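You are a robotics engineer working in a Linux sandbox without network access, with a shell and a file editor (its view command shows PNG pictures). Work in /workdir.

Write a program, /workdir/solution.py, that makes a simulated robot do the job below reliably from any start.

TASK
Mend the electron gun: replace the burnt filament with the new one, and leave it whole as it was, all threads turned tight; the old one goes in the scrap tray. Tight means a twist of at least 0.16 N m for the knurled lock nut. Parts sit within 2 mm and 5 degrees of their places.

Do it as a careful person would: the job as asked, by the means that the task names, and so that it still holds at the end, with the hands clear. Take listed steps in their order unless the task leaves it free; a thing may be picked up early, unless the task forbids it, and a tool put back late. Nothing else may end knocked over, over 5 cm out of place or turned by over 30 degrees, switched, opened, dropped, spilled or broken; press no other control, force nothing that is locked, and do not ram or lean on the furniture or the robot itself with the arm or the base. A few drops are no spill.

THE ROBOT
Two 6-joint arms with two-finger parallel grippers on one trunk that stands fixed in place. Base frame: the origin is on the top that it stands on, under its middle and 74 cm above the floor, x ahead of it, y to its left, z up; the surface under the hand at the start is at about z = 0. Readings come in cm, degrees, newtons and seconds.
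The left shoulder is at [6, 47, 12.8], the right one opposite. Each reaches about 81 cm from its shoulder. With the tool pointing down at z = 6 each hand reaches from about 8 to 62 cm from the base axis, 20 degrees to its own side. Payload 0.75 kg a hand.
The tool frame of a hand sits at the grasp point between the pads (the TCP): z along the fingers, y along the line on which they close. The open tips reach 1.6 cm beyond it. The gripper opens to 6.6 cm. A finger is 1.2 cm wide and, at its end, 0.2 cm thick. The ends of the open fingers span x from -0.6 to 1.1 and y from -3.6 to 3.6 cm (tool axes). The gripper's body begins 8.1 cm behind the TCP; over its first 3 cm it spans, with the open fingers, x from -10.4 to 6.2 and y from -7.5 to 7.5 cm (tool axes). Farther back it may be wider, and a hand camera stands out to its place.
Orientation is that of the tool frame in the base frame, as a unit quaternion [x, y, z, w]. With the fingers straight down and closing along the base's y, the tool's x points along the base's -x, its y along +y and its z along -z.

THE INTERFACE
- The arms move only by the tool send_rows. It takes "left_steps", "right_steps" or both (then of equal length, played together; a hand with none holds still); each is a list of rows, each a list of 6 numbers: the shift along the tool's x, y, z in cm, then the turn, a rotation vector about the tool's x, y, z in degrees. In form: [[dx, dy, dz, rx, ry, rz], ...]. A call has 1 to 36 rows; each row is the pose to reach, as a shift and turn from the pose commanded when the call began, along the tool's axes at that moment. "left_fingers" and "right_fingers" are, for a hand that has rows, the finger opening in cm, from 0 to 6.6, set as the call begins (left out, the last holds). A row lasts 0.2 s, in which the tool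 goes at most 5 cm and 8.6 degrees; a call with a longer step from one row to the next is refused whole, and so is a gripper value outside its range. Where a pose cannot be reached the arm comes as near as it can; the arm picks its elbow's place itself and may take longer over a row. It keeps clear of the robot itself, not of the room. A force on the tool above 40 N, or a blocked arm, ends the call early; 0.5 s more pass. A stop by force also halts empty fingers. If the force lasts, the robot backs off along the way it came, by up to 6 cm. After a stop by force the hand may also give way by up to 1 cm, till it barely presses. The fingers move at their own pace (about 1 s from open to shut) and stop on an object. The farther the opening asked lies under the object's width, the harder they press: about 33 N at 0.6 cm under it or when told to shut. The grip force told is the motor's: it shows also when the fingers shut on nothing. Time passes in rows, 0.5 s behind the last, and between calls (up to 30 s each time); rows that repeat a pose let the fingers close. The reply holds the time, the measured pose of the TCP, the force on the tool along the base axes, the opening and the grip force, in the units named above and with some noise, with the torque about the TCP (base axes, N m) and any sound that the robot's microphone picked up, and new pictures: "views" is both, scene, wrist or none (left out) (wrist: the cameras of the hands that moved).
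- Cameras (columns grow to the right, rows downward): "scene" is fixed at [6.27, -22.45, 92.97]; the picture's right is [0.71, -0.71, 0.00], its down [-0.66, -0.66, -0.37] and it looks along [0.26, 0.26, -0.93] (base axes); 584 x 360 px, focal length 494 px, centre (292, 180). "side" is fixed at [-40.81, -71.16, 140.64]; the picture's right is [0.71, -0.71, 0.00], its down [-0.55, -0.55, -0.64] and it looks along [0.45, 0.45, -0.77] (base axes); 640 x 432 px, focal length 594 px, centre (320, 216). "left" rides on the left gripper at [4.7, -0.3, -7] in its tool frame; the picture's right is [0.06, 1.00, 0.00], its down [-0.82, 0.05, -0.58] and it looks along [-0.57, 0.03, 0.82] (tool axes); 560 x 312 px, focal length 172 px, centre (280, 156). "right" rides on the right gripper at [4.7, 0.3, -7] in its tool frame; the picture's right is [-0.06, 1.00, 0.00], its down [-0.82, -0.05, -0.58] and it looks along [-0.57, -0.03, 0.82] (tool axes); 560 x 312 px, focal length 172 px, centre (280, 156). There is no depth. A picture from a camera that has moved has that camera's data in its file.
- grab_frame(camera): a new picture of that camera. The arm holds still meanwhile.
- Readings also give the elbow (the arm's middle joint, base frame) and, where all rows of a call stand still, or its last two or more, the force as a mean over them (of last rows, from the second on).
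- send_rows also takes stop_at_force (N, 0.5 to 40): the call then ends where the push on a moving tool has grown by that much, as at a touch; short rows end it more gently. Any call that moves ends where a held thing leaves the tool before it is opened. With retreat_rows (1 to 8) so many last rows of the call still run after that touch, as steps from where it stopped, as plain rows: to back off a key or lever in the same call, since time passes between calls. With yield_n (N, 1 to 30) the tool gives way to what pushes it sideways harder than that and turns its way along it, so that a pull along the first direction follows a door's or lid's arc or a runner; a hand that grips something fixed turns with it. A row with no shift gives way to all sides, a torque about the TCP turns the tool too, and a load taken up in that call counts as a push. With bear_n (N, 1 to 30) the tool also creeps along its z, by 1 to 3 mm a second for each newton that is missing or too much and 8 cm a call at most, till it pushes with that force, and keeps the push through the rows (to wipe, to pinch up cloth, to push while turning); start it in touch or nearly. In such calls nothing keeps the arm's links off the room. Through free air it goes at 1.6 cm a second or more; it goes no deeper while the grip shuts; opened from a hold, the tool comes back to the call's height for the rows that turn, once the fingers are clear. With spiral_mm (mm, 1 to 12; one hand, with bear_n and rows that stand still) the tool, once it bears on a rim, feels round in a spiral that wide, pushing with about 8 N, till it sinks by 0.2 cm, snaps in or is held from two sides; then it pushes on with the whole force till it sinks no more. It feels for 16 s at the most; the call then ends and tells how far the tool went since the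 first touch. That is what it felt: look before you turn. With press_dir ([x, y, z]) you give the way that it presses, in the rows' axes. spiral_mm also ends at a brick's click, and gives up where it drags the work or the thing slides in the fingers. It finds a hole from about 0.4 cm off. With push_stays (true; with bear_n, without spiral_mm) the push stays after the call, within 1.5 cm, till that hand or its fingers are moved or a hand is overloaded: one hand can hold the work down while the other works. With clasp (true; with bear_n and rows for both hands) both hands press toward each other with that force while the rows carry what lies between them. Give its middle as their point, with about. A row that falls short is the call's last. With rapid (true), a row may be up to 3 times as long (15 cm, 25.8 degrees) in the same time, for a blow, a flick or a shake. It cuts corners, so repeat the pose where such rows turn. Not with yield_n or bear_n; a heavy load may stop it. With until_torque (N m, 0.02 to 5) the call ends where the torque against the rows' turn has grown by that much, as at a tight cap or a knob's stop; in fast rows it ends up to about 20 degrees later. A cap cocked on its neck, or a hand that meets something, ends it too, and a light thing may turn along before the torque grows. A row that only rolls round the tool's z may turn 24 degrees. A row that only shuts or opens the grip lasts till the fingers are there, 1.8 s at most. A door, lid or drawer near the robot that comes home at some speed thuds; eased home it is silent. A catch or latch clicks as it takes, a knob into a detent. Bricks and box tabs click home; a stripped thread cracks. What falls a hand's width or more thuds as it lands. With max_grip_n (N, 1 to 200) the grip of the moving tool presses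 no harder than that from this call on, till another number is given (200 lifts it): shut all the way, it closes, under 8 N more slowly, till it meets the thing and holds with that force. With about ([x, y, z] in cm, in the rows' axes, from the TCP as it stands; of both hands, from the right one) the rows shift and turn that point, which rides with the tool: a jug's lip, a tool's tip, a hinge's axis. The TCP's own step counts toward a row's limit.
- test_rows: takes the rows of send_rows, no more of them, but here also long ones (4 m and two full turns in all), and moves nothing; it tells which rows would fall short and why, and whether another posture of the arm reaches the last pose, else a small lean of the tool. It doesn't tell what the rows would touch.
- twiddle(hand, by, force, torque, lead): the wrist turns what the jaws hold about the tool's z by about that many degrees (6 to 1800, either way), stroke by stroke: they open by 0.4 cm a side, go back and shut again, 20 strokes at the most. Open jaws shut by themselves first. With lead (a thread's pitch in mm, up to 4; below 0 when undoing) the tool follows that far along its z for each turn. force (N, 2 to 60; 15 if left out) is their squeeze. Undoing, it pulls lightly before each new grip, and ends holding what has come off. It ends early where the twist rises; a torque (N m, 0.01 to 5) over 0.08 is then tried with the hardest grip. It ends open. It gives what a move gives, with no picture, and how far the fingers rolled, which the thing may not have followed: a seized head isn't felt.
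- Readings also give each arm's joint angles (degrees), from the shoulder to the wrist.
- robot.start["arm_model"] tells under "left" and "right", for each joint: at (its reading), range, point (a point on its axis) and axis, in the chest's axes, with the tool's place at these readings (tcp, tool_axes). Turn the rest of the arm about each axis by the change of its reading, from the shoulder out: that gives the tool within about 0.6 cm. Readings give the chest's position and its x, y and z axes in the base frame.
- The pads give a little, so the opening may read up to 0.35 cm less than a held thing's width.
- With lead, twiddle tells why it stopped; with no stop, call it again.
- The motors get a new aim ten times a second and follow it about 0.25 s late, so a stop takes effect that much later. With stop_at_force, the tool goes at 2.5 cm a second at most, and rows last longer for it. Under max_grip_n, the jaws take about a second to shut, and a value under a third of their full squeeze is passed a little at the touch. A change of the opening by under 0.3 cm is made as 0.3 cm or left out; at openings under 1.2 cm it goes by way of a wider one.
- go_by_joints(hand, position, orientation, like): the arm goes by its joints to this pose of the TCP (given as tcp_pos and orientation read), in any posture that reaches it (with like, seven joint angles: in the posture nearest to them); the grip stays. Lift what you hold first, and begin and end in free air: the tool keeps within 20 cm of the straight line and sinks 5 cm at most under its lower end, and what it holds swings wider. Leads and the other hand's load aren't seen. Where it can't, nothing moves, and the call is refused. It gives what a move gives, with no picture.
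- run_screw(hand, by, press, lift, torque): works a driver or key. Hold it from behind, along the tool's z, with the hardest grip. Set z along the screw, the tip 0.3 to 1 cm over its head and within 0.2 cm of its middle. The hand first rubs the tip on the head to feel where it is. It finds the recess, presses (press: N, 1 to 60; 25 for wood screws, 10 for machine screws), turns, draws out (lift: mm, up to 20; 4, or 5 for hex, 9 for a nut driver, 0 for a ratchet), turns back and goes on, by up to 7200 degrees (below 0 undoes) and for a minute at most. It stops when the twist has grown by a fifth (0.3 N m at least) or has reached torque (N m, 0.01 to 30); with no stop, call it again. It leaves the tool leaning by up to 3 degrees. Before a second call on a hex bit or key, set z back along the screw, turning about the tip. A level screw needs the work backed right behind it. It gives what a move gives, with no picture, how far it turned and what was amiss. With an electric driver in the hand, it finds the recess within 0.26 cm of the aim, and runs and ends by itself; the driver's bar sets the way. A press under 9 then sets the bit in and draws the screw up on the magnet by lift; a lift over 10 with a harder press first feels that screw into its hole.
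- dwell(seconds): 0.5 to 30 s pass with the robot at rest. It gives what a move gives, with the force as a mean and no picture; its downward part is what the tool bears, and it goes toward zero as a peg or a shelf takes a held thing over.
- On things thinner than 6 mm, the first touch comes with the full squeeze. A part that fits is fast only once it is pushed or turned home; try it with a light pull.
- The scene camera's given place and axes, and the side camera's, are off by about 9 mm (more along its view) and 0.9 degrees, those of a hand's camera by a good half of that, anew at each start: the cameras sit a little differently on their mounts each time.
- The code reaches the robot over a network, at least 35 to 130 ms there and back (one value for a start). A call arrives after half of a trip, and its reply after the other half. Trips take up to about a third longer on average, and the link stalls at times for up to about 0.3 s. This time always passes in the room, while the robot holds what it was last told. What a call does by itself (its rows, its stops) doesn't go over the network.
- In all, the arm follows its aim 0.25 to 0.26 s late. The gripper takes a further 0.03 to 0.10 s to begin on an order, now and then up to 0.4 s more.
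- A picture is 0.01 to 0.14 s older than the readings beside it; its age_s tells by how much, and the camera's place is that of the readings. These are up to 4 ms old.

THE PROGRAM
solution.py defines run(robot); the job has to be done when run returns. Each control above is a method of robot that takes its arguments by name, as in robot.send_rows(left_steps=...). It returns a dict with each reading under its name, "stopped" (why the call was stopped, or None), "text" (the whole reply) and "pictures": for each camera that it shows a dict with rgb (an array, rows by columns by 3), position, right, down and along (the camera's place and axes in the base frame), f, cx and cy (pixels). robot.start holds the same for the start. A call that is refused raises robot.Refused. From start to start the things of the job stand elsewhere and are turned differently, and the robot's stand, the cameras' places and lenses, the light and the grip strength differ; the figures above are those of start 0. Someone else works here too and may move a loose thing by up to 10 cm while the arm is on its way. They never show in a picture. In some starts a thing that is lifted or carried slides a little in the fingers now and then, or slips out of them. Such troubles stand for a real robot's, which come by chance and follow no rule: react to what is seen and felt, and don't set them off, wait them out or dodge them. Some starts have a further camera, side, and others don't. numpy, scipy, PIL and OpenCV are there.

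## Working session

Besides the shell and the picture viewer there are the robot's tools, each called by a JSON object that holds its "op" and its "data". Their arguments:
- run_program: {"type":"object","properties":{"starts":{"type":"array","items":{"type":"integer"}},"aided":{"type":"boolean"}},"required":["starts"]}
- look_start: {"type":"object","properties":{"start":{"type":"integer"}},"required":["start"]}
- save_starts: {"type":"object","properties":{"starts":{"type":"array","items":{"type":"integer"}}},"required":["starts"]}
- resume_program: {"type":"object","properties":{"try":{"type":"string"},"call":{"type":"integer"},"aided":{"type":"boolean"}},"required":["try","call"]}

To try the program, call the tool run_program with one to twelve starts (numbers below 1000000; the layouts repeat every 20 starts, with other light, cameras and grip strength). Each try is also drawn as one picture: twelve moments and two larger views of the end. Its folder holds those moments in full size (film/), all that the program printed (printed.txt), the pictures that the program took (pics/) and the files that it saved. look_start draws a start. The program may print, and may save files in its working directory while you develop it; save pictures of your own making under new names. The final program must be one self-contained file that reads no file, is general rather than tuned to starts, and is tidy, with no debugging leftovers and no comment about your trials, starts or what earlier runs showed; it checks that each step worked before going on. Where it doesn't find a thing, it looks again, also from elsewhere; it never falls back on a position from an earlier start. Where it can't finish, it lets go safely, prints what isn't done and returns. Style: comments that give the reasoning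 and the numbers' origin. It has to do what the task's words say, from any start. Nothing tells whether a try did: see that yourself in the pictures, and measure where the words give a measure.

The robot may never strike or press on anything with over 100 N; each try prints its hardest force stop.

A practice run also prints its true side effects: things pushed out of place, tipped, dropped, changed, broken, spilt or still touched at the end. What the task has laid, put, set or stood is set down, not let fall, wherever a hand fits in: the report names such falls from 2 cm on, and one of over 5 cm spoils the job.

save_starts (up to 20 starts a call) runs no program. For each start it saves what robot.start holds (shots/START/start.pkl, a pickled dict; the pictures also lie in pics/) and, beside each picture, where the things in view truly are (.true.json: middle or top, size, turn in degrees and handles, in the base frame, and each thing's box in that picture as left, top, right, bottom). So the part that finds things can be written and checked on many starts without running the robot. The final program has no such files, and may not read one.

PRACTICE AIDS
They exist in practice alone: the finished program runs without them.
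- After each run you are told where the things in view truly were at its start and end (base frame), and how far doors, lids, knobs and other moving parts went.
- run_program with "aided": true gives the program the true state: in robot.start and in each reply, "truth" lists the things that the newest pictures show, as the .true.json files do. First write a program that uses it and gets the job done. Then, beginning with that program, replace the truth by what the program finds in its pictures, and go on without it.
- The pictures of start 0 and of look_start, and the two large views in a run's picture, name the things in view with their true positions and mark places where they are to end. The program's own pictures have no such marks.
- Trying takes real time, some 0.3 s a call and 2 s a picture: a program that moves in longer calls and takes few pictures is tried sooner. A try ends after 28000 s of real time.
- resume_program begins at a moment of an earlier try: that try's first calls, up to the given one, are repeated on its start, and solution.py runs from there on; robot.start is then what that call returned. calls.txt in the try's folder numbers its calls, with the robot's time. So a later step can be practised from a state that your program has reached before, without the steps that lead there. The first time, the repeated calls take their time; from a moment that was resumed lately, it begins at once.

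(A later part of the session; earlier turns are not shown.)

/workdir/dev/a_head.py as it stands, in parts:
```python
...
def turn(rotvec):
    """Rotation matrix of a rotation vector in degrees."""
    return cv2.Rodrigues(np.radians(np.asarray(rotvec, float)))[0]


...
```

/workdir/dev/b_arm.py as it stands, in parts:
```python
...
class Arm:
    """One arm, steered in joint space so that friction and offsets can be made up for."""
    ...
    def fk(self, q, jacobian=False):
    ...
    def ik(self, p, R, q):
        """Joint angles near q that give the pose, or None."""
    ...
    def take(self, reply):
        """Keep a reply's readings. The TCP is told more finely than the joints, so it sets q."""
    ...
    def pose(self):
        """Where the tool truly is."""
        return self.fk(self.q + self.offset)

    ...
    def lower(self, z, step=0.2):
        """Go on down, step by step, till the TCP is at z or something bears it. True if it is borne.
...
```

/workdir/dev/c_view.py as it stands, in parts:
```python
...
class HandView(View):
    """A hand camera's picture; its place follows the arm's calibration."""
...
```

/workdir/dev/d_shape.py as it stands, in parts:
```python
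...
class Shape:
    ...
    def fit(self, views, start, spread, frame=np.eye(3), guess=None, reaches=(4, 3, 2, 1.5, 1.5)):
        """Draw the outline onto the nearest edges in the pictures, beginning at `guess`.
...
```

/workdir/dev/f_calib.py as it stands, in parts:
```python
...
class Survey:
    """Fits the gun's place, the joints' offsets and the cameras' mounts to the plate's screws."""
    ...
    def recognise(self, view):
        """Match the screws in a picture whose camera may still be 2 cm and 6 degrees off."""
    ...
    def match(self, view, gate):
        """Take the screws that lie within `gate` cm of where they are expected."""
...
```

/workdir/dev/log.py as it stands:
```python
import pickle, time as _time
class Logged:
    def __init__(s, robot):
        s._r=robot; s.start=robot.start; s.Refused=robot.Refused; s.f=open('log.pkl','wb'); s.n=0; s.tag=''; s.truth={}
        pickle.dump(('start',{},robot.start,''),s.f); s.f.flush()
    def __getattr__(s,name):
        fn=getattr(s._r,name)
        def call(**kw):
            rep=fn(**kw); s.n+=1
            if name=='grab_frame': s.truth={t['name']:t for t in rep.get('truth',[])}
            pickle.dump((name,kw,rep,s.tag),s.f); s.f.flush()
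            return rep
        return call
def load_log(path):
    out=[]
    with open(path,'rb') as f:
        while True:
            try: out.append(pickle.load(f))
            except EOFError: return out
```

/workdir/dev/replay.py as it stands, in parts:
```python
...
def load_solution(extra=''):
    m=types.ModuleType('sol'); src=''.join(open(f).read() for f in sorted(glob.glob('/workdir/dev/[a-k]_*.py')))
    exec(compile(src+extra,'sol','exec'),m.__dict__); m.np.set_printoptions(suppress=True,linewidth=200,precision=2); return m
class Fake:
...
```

{"op": "run_program", "data": {"starts": [0,1], "aided": true}}

```text
start 0: the program ran to its end; ended at 1185 s after 670 calls; force stops 0; side effects: none; picture: runs/017_start0/film.png
truly, at the start (base frame, cm): new filament middle [31.5, -6.7, 1.5], turned -143.0 degrees; dust cap middle [23.0, -0.5, 9.3], turned -90.0 degrees; knurled lock nut middle [23.0, -0.5, 7.3], turned -90.0 degrees; scrap top [36.1, 7.0, 0.4], turned -90.0 degrees; leaflet middle [55.2, -6.0, 13.3], turned -88.0 degrees; filament holder middle [24.0, 13.5, 0.8], turned -91.0 degrees; scrap tray middle [36.1, 7.0, 1.3], turned -90.0 degrees
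truly, at the end (base frame, cm): new filament middle [23.0, -0.5, 7.9], turned -90.0 degrees; centring collar middle [23.1, -0.5, 8.0], turned -88.0 degrees; copper spacer middle [23.1, -0.5, 8.7], turned -88.0 degrees; dust cap middle [23.0, -0.5, 9.3], turned -90.0 degrees; knurled lock nut middle [23.0, -0.5, 7.3], turned -82.0 degrees; burnt filament middle [36.7, 6.7, 1.9], turned -129.0 degrees; scrap top [36.1, 6.9, 0.4], turned -90.0 degrees; filament holder middle [24.0, 13.5, 0.8], turned -91.0 degrees; scrap tray middle [36.1, 6.9, 1.3], turned -90.0 degrees; curing box door middle [45.7, 73.9, 25.2], turned to 0.0 degrees (shut 0.0, open 110.0); curing box middle [35.1, 77.0, 24.5], turned 90.0 degrees
truly, parts that move: curing box door turns from 0 (shut) to 110 (open) degrees: 0 at the start, 0 to 0 on the way, 0 at the end
.01 0.34] [0.20 -1.90 5.40]
494: lifted [0.04 0.03 3.75]
496: hold [-0.08 -0.04 1.79] [-0.25 -0.17 -0.26] -0.17 0.92
496: target [-0.03 0.06 -0.01] 90.49 0.68
510: lowered lock nut [0.04 -0.01 -0.04] True [0.04 0.13 1.04] [2.80 4.10 11.60]
511: lifted [0.07 0.04 2.87]
513: hold [-0.07 -0.04 1.81] [-0.22 4.15 -0.25] -0.21 0.87
513: target [-0.07 0.06 -0.01] 90.49 0.65
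529: lowered lock nut [0.08 -0.05 0.23] True [-0.08 0.18 1.12] [1.40 2.10 4.40]
530: lifted [-0.03 -0.06 2.82]
532: hold [-0.04 -0.04 1.79] [-0.23 4.90 -0.25] -0.14 0.91
532: target [-0.10 0.03 -0.01] 90.49 0.81
554: lowered lock nut [-0.02 -0.04 -0.02] True [0.08 0.20 -0.07] [1.00 2.90 7.70]
555: tighten 0 [0.10 -0.04 8.21] [-0.20 -1.90 0.80] 0.07
560: tighten 1 [0.11 -0.12 8.28] [-1.80 -6.30 0.40] 0.06
565: tighten 2 [0.10 -0.04 8.44] [-1.10 -2.00 -0.30] 0.08
570: tighten 3 [0.10 -0.10 8.39] [-2.90 -6.50 -1.20] 0.08
575: tighten 4 [0.09 -0.13 8.42] [-2.40 -2.30 0.30] 0.07
580: tighten 5 [0.07 0.03 8.39] [1.80 5.10 -0.20] 0.08
0.13 0.14 0.1 0.12 0.14 0.1 0.13 0.11 0.11 0.13 0.1 0.07 0.11 0.11 0.09 0.12 0.09 0.09 0.11 0.11 0.12 0.13 0.13 0.15 0.14 0.12 0.17 0.14 0.17 0.16 0.14 0.12 0.25 0.31 0.1 0.1 0.12 0.13 1.03 ]
right_elbow: [12.9, -29.1, 36.61]
right joints allow a turn about the tool's z of: [30.0, -310.0]
chest position: [-0.01, -0.0, 12.79]
chest axes: [[1.0, 0.0, 0.0], [0.0, 1.0, 0.0], [0.0, 0.0, 1.0]]
626: lifted [0.02 0.18 4.29]
630: on gun? lock nut [0.05 -0.06 -0.07] 1.83 0.80 True
     T new filament [23.0, -0.5, 7.9] -90.0 0;     T centring collar [23.1, -0.5, 8.0] -88.0 0;     T copper spacer [23.1, -0.5, 8.7] -88.0 0;     T grid cap [23.0, -0.5, 8.5] -86.0 0;     T knurled lock nut [23.0, -0.5, 7.3] -82.0 0;
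637: examined dust cap [20.84 -13.21 -0.09] 1.75 0.85 True
639: pre dust cap [-0.02 0.02 0.00] 0.90
644: gripped dust cap miss [-0.06 0.04 0.04] w 4.56 in hand [-0.18 -0.05 1.84] [-0.69 -0.80 -0.06] -0.47 0.93
645: lifted [0.04 0.17 3.63]
649: hold [-0.17 -0.05 1.84] [-0.75 -0.42 -0.06] -0.48 0.74
649: target [0.02 -0.06 -0.00] 90.49 0.72
660: lowered dust cap [-0.00 0.03 0.08] True [-0.03 0.06 0.12] [0.80 1.60 6.30]
663: lifted [0.01 -0.07 2.55]
667: on gun? dust cap [0.05 -0.10 0.03] 0.57 0.93 True
     T new filament [23.0, -0.5, 7.9] -90.0 0;     T centring collar [23.1, -0.5, 8.0] -88.0 0;     T copper spacer [23.1, -0.5, 8.7] -88.0 0;     T grid cap [23.0, -0.5, 8.5] -86.0 0;     T dust cap [23.0, -0.5, 9.3] -90.0 0;     T knurled lock nut [23.0, -0.5, 7.3] -82.0 0;

start 1: the program crashed; ended at 468 s after 248 calls; force stops 0; side effects: none; picture: runs/017_start1/film.png
truly, at the start (base frame, cm): new filament middle [32.3, -2.4, 1.5], turned -5.0 degrees; dust cap middle [23.0, -0.5, 9.3], turned -90.0 degrees; knurled lock nut middle [23.0, -0.5, 7.3], turned -90.0 degrees; scrap top [36.0, 22.6, 0.4], turned -84.0 degrees; leaflet middle [53.5, -10.6, 13.3], turned -84.0 degrees; filament holder middle [23.1, 17.3, 0.8], turned -82.0 degrees; scrap tray middle [36.0, 22.6, 1.3], turned -84.0 degrees
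truly, at the end (base frame, cm): new filament middle [32.3, -2.4, 1.5], turned -5.0 degrees; centring collar middle [21.5, -20.9, 0.8], turned -90.0 degrees; copper spacer middle [21.5, -20.9, 1.4], turned -90.0 degrees; grid cap middle [14.1, -13.5, 1.2], turned -88.0 degrees; dust cap middle [21.6, -13.2, 1.1], turned -90.0 degrees; knurled lock nut middle [28.7, -13.1, 0.9], turned 164.0 degrees; burnt filament middle [23.0, -0.5, 7.9], turned -90.0 degrees; scrap top [36.0, 22.6, 0.4], turned -84.0 degrees; filament holder middle [23.1, 17.3, 0.8], turned -82.0 degrees; scrap tray middle [36.0, 22.6, 1.3], turned -84.0 degrees; leaflet middle [53.5, -10.6, 13.3], turned -84.0 degrees
truly, parts that move: curing box door turns from 0 (shut) to 110 (open) degrees: 0 at the start, 0 to 0 on the way, 0 at the end
6 -0.66 -89.85] -0.35 0.78
119: unscrew 0 [0.14 -0.13 8.45] 0.01 [1.70 6.70 -5.00] -0.04
127: unscrew 1 [0.14 -0.09 8.50] 0.01 [-2.60 -4.70 -12.60] 0.01
135: unscrew 2 [0.22 -0.22 8.47] 0.03 [-2.60 -6.90 -14.10] 0.07
143: unscrew 3 [0.19 -0.14 8.63] 0.01 [-0.60 -1.50 -9.30] 0.10
151: unscrew 4 [0.10 -0.11 8.70] 0.01 [3.00 8.80 -6.20] -0.08
160: unscrew 5 [0.11 -0.11 8.67] 0.01 [2.30 7.00 -6.60] 0.00
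169: unscrew 6 [0.10 -0.11 8.75] 0.41 [3.60 8.00 -3.00] -0.01
170: lifted [-0.00 -0.13 3.75]
173: hold [0.06 -0.03 2.05] [1.16 -0.62 -89.85] -0.25 0.86
173: park [29.06 -13.64] 0.98 1.00 0.00
182: set lock nut True [-0.17 0.41 -0.23] [1.70 1.50 6.30]
185: lifted [-0.03 -0.01 4.28]
     T knurled lock nut [31.9, -6.3, 13.0] 164.0 1;
191: on gun? grid cap [0.02 -0.21 0.02] 0.64 0.74 True
193: pre grid cap [-0.00 -0.03 -0.00] 0.76
199: gripped grid cap miss [0.03 0.10 0.23] w 3.94 in hand [0.00 -0.02 2.54] [-0.36 0.08 -0.23] 0.04 0.73
200: lifted [0.02 -0.04 3.03]
202: hold [-0.00 -0.01 2.54] [-0.42 -0.03 -0.23] 0.08 0.88
202: park [14.06 -13.64] 1.00 1.00 0.00
209: set grid cap True [0.02 0.03 -0.20] [1.90 2.30 6.50]
212: lifted [0.09 -0.05 4.11]
     T grid cap [17.2, -6.4, 12.9] -88.0 0;
218: on gun? centring collar [-0.08 -0.15 0.08] 2.47 0.88 True
220: pre centring collar [0.08 -0.01 0.00] 0.72
224: gripped centring collar miss [-0.03 0.12 0.12] w 3.33 in hand [-0.13 -0.02 1.96] [0.11 0.45 0.23] 0.23 0.62
225: lifted [0.01 -0.17 2.66]
228: hold [-0.11 -0.04 1.96] [0.12 -0.38 0.23] 0.27 0.65
228: park [21.56 -21.14] 1.00 1.00 0.00
237: set centring collar True [-0.06 0.20 -0.33] [-1.50 -2.40 15.40]
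240: lifted [0.02 -0.07 4.12]
     T centring collar [24.6, -13.7, 13.2] -90.0 0;     T copper spacer [24.6, -13.7, 13.8] -90.0 0;     T burnt filament [23.0, -0.5, 7.9] -90.0 0;
248: on gun? burnt filament [-0.07 0.06 0.06] 4.67 0.96 False
Traceback (most recent call last):
  File "solution.py", line 1276, in run
    Job(robot).mend()
    ~~~~~~~~~~~~~~~^^
  File "solution.py", line 1256, in mend
    self.take_off(OLD, arm, self.look_at_gun(arm))
    ~~~~~~~~~~~~~^^^^^^^^^^^^^^^^^^^^^^^^^^^^^^^^^
  File "solution.py", line 1198, in take_off
    raise Trouble(f"the {part.name} is not on the gun")
<run_path>.Trouble: the burnt filament is not on the gun
```

```bash
cd /workdir; grep -v "^     T" runs/017_start0/printed.txt | cut -c1-200 | head -95; head -5 runs/017_start1/printed.txt
```

```text
37: touch -0.04 7.60
38: calib left 12 9 0.22 0.77 [21.77 -0.31] [0.08 -0.02] -0.01 [-0.00 0.40 0.04 -0.13 3.04 -1.24] [-0.45 -0.44 0.65 0.15 0.26 0.13] [0.00 0.00 0.12]
72: touch 0.06 8.20
73: calib right 12 18 0.23 1.50 [22.24 -0.40] [-0.00 0.16] 0.48 [0.81 -0.30 -0.32 -0.79 0.97 0.98] [0.02 -0.19 0.22 -0.08 0.44 0.08] [-0.06 0.00 -0.48]
81: on gun? dust cap [0.02 0.19 -0.02] 0.56 0.91 True
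83: pre dust cap [-0.03 -0.01 -0.00] 0.84
87: gripped dust cap miss [0.01 0.02 0.27] w 4.61 in hand [-0.01 -0.06 2.10] [-0.02 -0.38 0.02] -0.06 0.86
88: lifted [0.03 -0.05 2.81]
90: hold [0.00 -0.06 2.10] [-0.19 -0.25 0.02] -0.14 0.89
90: park [20.74 -13.40] 1.00 1.00 0.00
97: set dust cap True [0.08 0.21 -0.09] [0.90 0.60 8.10]
100: lifted [0.07 0.08 4.09]
106: on gun? lock nut [0.01 -0.06 0.03] 0.61 0.80 True
108: pre lock nut [-0.00 0.05 0.00] 0.86
112: gripped lock nut miss [-0.00 0.09 -0.08] w 5.33 in hand [-0.01 -0.08 1.82] [0.61 -0.48 -89.89] -0.43 0.80
115: unscrew 0 [0.10 -0.03 8.28] 0.01 [-2.80 -7.50 -13.60] -0.05
123: unscrew 1 [0.11 -0.05 8.26] 0.00 [-2.90 -9.90 -14.00] 0.01
131: unscrew 2 [0.08 0.04 8.26] 0.01 [-2.50 -7.10 -13.80] -0.02
139: unscrew 3 [0.10 -0.04 8.48] 0.02 [-3.40 -9.10 -14.30] -0.03
147: unscrew 4 [0.10 -0.02 8.50] 0.00 [-3.10 -7.10 -11.50] -0.03
155: unscrew 5 [0.18 -0.09 8.48] 0.01 [-3.10 -9.20 -13.30] 0.06
164: unscrew 6 [0.11 -0.05 8.60] 0.30 [0.20 1.40 -2.70] -0.01
165: lifted [-0.02 -0.07 3.70]
168: hold [-0.05 -0.05 1.81] [1.03 -1.00 -89.89] -0.24 0.89
168: park [28.24 -13.40] 0.98 1.00 0.00
176: set lock nut True [-0.04 0.16 -0.12] [0.60 -1.20 8.90]
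179: lifted [0.02 0.11 4.18]
185: on gun? grid cap [0.01 -0.14 -0.04] 0.04 0.84 True
187: pre grid cap [-0.03 -0.01 0.00] 0.75
193: gripped grid cap miss [-0.04 0.07 0.02] w 3.91 in hand [-0.08 -0.05 2.40] [-0.19 0.14 0.08] 0.15 0.79
194: lifted [-0.00 -0.07 3.06]
196: hold [-0.07 -0.06 2.41] [-0.22 0.02 0.08] 0.13 0.85
196: park [13.24 -13.40] 1.00 1.00 0.00
204: set grid cap True [0.07 -0.07 -0.16] [0.00 -1.80 12.60]
207: lifted [0.09 0.00 4.10]
213: on gun? centring collar [-0.02 -0.14 0.05] 1.23 0.90 True
215: pre centring collar [0.01 -0.00 0.01] 0.91
221: gripped centring collar miss [-0.10 0.04 -0.02] w 3.31 in hand [-0.19 -0.06 1.86] [0.02 -0.91 -0.10] 0.45 0.77
222: lifted [-0.01 -0.10 2.77]
225: hold [-0.18 -0.07 1.86] [0.08 -1.01 -0.10] 0.33 0.69
225: park [20.74 -20.90] 1.00 1.00 0.00
233: set centring collar True [0.01 0.07 -0.22] [1.00 -1.80 15.00]
236: lifted [0.03 0.02 4.21]
244: on gun? burnt filament [-0.02 0.03 0.01] 2.22 0.92 True
246: pre burnt filament [0.02 0.01 -0.00] 0.86
246: spin -87.00 2.06
251: gripped burnt filament miss [-0.06 0.01 0.06] w 2.45 in hand [-0.07 0.02 1.74] [-0.33 -0.20 86.32] -0.20 0.84
252: lifted [0.03 0.02 3.60]
254: tray [36.04 6.92] [36.12 7.09]
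254: hold [-0.07 0.02 1.74] [-0.25 -0.14 85.07] -0.30 0.66
263: set burnt filament True [0.02 -0.19 -0.06] [-0.20 0.50 11.20]
266: lifted [-0.02 0.07 3.82]
275: examined new filament [30.90 -6.56 0.86] 5.75 0.79 True
277: pre new filament [0.03 0.02 -0.00] 0.97
277: spin 39.00 1.90
283: gripped new filament miss [-0.04 0.06 0.14] w 2.45 in hand [-0.12 -0.06 1.89] [-0.04 -0.57 -37.55] 0.30 0.93
284: lifted [-0.14 0.01 3.23]
288: hold [-0.12 -0.07 1.89] [-0.11 -0.46 -37.02] 0.27 0.91
288: target [0.03 -0.05 -0.01] 90.70 0.69
301: lowered new filament [0.11 0.10 0.02] True [0.04 -0.02 0.04] [1.70 0.30 7.10]
304: lifted [-0.07 -0.06 2.77]
308: on gun? new filament [-0.08 -0.00 0.15] 2.81 0.68 True
316: examined centring collar [20.65 -20.85 -0.17] 0.48 0.89 True
318: pre centring collar [0.01 0.03 -0.00] 0.90
323: gripped centring collar miss [-0.01 0.07 0.00] w 3.34 in hand [-0.01 -0.07 1.88] [-0.11 -1.67 -0.10] -0.18 0.74
324: lifted [-0.06 -0.11 3.59]
328: hold [0.01 -0.08 1.89] [-0.14 -1.15 -0.10] -0.15 0.68
328: target [-0.02 -0.10 -0.00] 93.23 0.17
340: lowered centring collar [0.01 -0.03 -0.03] True [-0.03 0.07 0.82] [0.10 0.80 6.70]
341: lifted [-0.00 -0.02 2.22]
343: hold [0.01 -0.08 1.90] [-0.13 -0.96 -0.10] -0.11 0.70
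343: target [-0.12 -0.10 -0.00] 89.65 0.08
360: lowered centring collar [-0.00 0.11 0.09] True [0.00 0.03 0.09] [1.50 4.50 7.80]
363: lifted [0.05 0.02 2.62]
367: on gun? centring collar [0.06 0.06 0.05] 2.32 0.88 True
375: examined grid cap [13.32 -13.48 -0.14] 0.39 0.90 True
377: pre grid cap [0.01 0.00 -0.00] 0.92
383: gripped grid cap miss [-0.03 0.09 0.08] w 3.94 in hand [0.03 -0.05 2.44] [-0.44 -0.03 -0.12] 0.01 0.89
384: lifted [0.01 -0.16 3.44]
388: hold [0.02 -0.05 2.44] [-0.46 0.08 -0.11] -0.00 0.85
388: target [0.03 0.02 0.02] 90.47 0.84
397: lowered grid cap [-0.00 0.02 -0.08] True [-0.04 0.12 1.06] [2.00 1.30 5.90]
398: lifted [0.07 0.00 1.99]
400: hold [0.02 -0.04 2.44] [-0.49 0.15 -0.11] 0.03 0.83
400: target [0.02 0.10 0.01] 90.47 0.70
418: lowered grid cap [-0.04 -0.02 0.03] True [-0.06 0.03 0.04] [2.20 3.40 7.80]
421: lifted [0.04 0.03 2.50]
425: on gun? grid cap [0.02 0.12 0.02] 0.68 0.78 True
432: examined lock nut [28.06 -13.33 -0.10] 0.70 0.94 True
434: pre lock nut [0.03 0.05 -0.03] 0.99
440: gripped lock nut miss [-0.01 0.11 -0.04] w 5.23 in hand [-0.09 -0.04 1.81] [0.14 -0.49 -0.26] -0.03 0.93
441: lifted [-0.10 -0.09 3.30]
445: hold [-0.09 -0.05 1.80] [-0.01 -0.73 -0.26] -0.18 0.91
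445: target [0.03 0.10 -0.01] 90.49 0.75
457: lowered lock nut [0.00 -0.03 0.01] True [0.02 0.15 1.11] [1.30 1.70 4.10]
37: touch -0.02 10.60
38: calib left 10 7 0.13 0.41 [23.27 -0.44] [0.00 0.00] -0.20 [-0.00 -0.09 0.14 0.42 -1.37 2.86] [-1.07 0.17 0.24 0.43 0.66 -0.16] [-0.00 0.00 -0.04]
72: touch 0.06 7.70
73: calib right 12 16 0.19 1.46 [23.06 -0.64] [-0.02 0.12] -0.45 [0.13 -0.45 -0.06 -1.62 0.46 -1.79] [0.10 0.30 0.22 -0.20 -0.29 -0.14] [0.01 -0.00 -0.59]
81: on gun? dust cap [0.01 0.10 0.01] 0.88 0.89 True
```

View /workdir/runs/017_start0/film.png

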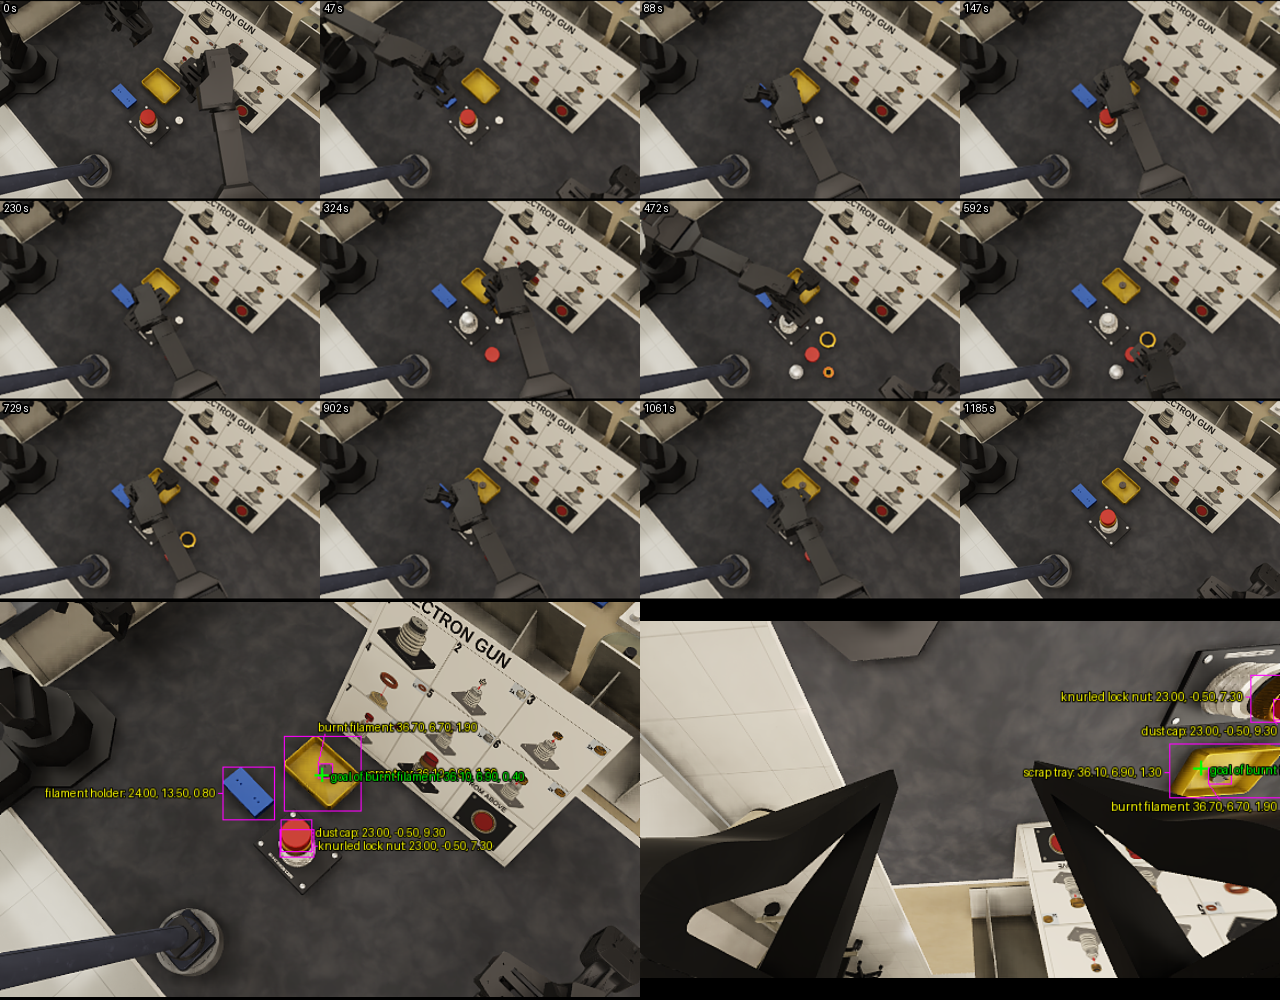

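```bash
cd /workdir
cat > /tmp/a5.py <<'E'
import sys; sys.path.insert(0,'/workdir/dev')
from replay import *
S=load_solution(); np=S.np
def trace(run,side,a,b):
    log=load_log(f'/workdir/runs/{run}/log.pkl'); arm=S.Arm(Fake(log[0][2]),side); aim=arm.q.copy(); q0=None
    for k,(n,kw,rep,t) in enumerate(log[:b+1]):
        if n=='send_rows' and side+'_steps' in kw:
            p,R=arm.fk(aim); r=np.array(kw[side+'_steps'][-1]); g=aim.copy()
            for r in np.array(kw[side+'_steps']): g=arm.ik(p+R@r[:3],R@S.turn(r[3:]),g)
            aim=g; arm.take(rep)
            if k>=a:
                if q0 is None: q0=arm.q.copy(); print(q0)
                print(k,len(kw[side+'_steps']),'dq',arm.q-q0,'lead',aim-arm.q,'dp',arm.pose[0]-arm.fk(q0)[0],arm.force)
trace('017_start0','right',448,457)
trace('017_start0','right',331,340)
E
python3 /tmp/a5.py
cat > /tmp/a1.py <<'E'
import sys,time; sys.path.insert(0,'/workdir/dev')
from replay import *
S=load_solution(); np=S.np
log=load_log('/workdir/runs/017_start0/log.pkl')
start=log[0][2]; sv=S.Survey([23,-.5])
for side in ('left','right'):
    arm=S.Arm(Fake(start),side); seen=0
    for k,(n,kw,rep,t) in enumerate(log[:75]):
        if side+'_joint angles' in rep: arm.take(rep)
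        if n=='grab_frame' and kw['camera']==side:
            v=S.HandView(rep['pictures'][side],arm)
            if sv.match(v,.7) if seen>=3 else sv.recognise(v):
                seen+=1
                if seen<=4: sv.fit()
    for i in range(3):
        t=time.time(); e=sv.fit(); print(side,np.median(e),e.max(),sv.xy,sv.yaw,arm.offset,arm.mount_error,arm.base,time.time()-t)
E
python3 /tmp/a1.py
```

```text
[ 70.18  29.66  69.27   0.19  81.19 -49.9 ]
448 2 dq [0. 0. 0. 0. 0. 0.] lead [-0.08 -0.26  0.92  0.26 -0.28  0.29] dp [0. 0. 0.] [1.2 2.  1.3]
449 2 dq [ 0.    0.03  0.04  0.   -0.18 -0.  ] lead [-0.09 -0.22  1.15  0.26 -0.44  0.29] dp [ 0.01  0.04 -0.05] [0.9 0.6 2. ]
450 2 dq [ 0.02  0.06  0.61  0.01 -0.67 -0.  ] lead [-0.1  -0.18  0.85  0.25 -0.29  0.29] dp [-0.03 -0.02 -0.37] [1.4 2.1 1.2]
451 2 dq [-0.    0.11  0.72 -0.   -0.89 -0.  ] lead [-0.08 -0.16  1.    0.26 -0.41  0.29] dp [ 0.   -0.01 -0.47] [0.8 1.8 1.4]
452 2 dq [ 0.01  0.12  0.92  0.01 -1.2  -0.  ] lead [-0.1  -0.09  1.07  0.25 -0.44  0.3 ] dp [-0.01  0.02 -0.58] [1.3 1.1 1.2]
453 2 dq [ 0.01  0.2   1.33  0.   -1.67 -0.  ] lead [-0.09 -0.1   0.91  0.26 -0.3   0.3 ] dp [-0.01 -0.   -0.86] [1.8 0.1 2.3]
454 2 dq [ 0.03  0.24  1.84  0.01 -2.08 -0.  ] lead [-0.11 -0.05  0.66  0.25 -0.23  0.3 ] dp [-0.06 -0.08 -1.16] [0.9 0.1 0.5]
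455 2 dq [ 0.04  0.39  1.84  0.02 -2.16 -0.  ] lead [-0.12 -0.12  0.91  0.24 -0.48  0.3 ] dp [-0.06 -0.05 -1.28] [-0.6 -1.2  0.9]
456 2 dq [ 0.03  0.51  1.86  0.01 -2.46 -0.  ] lead [-0.12 -0.16  1.14  0.25 -0.52  0.3 ] dp [-0.02  0.03 -1.4 ] [0.6 1.8 1.9]
457 2 dq [ 0.03  0.5   1.95 -0.09 -2.76 -0.  ] lead [-0.11 -0.07  1.3   0.35 -0.54  0.31] dp [ 0.04  0.08 -1.44] [1.3 1.7 4.1]
[69.5  29.87 68.79  1.8  81.5  69.3 ]
331 16 dq [0. 0. 0. 0. 0. 0.] lead [-0.05  0.27  0.48  0.5  -0.22  0.01] dp [0. 0. 0.] [-1.  -2.2  2.3]
332 16 dq [ 0.01  0.12 -0.23  0.    0.37 -0.  ] lead [-0.08  0.08  0.82  0.54 -0.62 -0.11] dp [-0.02 -0.03  0.01] [ 1.2 -1.5  2.1]
333 2 dq [ 0.01  0.34 -0.19  0.    0.19 -0.  ] lead [-0.09 -0.06  1.05  0.55 -0.79 -0.12] dp [-0.01  0.01 -0.2 ] [-1.  -1.8  1.9]
334 2 dq [ 0.02  0.43  0.19  0.01 -0.32 -0.  ] lead [-0.09 -0.08  0.94  0.54 -0.61 -0.13] dp [-0.01  0.02 -0.47] [1.4 2.3 2.2]
335 2 dq [ 0.04  0.46  0.62  0.02 -0.81 -0.  ] lead [-0.12 -0.05  0.78  0.54 -0.46 -0.13] dp [-0.04  0.01 -0.72] [1.7 0.9 1.7]
336 2 dq [ 0.02  0.47  0.9   0.01 -1.14 -0.  ] lead [-0.1   0.02  0.76  0.55 -0.47 -0.14] dp [-0.02 -0.   -0.87] [0.6 2.1 2.3]
337 2 dq [ 0.04  0.59  1.    0.02 -1.39  0.  ] lead [-0.11 -0.02  0.92  0.54 -0.55 -0.15] dp [-0.02  0.04 -1.03] [-0.2 -0.3  2.4]
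338 2 dq [ 0.06  0.59  1.51 -0.02 -1.89  0.  ] lead [-0.13  0.06  0.67  0.57 -0.39 -0.16] dp [-0.04 -0.01 -1.29] [0.4 1.9 2.5]
339 2 dq [ 0.06  0.63  1.6  -0.02 -2.02 -0.  ] lead [-0.13  0.1   0.83  0.57 -0.6  -0.17] dp [-0.05 -0.   -1.37] [-0.8 -1.4  3.2]
340 2 dq [ 0.06  0.63  1.6  -0.02 -2.02  0.1 ] lead [-0.13  0.18  1.07  0.58 -0.92 -0.28] dp [-0.05 -0.   -1.38] [0.1 0.8 6.7]
left 0.22133246715512217 0.769437447114877 [21.76 -0.27] -0.019521920121771688 [ 0.    0.46  0.01 -0.15  3.13 -1.25] [-0.46 -0.4   0.61  0.24  0.29  0.13] [0.   0.   0.11] 0.28241562843322754
left 0.22133252348822569 0.769436220483217 [21.76 -0.27] -0.019522136754741348 [ 0.    0.46  0.01 -0.15  3.13 -1.25] [-0.46 -0.4   0.61  0.24  0.29  0.13] [0.   0.   0.11] 0.0822296142578125
left 0.22133243145814147 0.7694367909598117 [21.76 -0.27] -0.01908866514018168 [ 0.    0.46  0.01 -0.15  3.13 -1.25] [-0.46 -0.4   0.61  0.24  0.29  0.13] [-0.   -0.    0.11] 0.05241131782531738
right 0.1828067908178299 0.7707283824599723 [22.23 -0.29] 0.46840311289937 [ 0.82  0.2  -0.2  -0.82  0.71  1.07] [ 0.07 -0.14  0.27  0.08  0.3   0.08] [-0.07  0.15  0.03] 0.5078113079071045
right 0.1828071513217446 0.7707268426436319 [22.23 -0.29] 0.46840212973990536 [ 0.82  0.2  -0.2  -0.82  0.71  1.07] [ 0.07 -0.14  0.27  0.08  0.3   0.08] [-0.07  0.15  0.03] 0.34128594398498535
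right 0.1828068121899939 0.7707278251425699 [22.23 -0.29] 0.4684041049810156 [ 0.82  0.2  -0.2  -0.82  0.71  1.07] [ 0.07 -0.14  0.27  0.08  0.3   0.08] [-0.07  0.15  0.03] 0.4263792037963867
```

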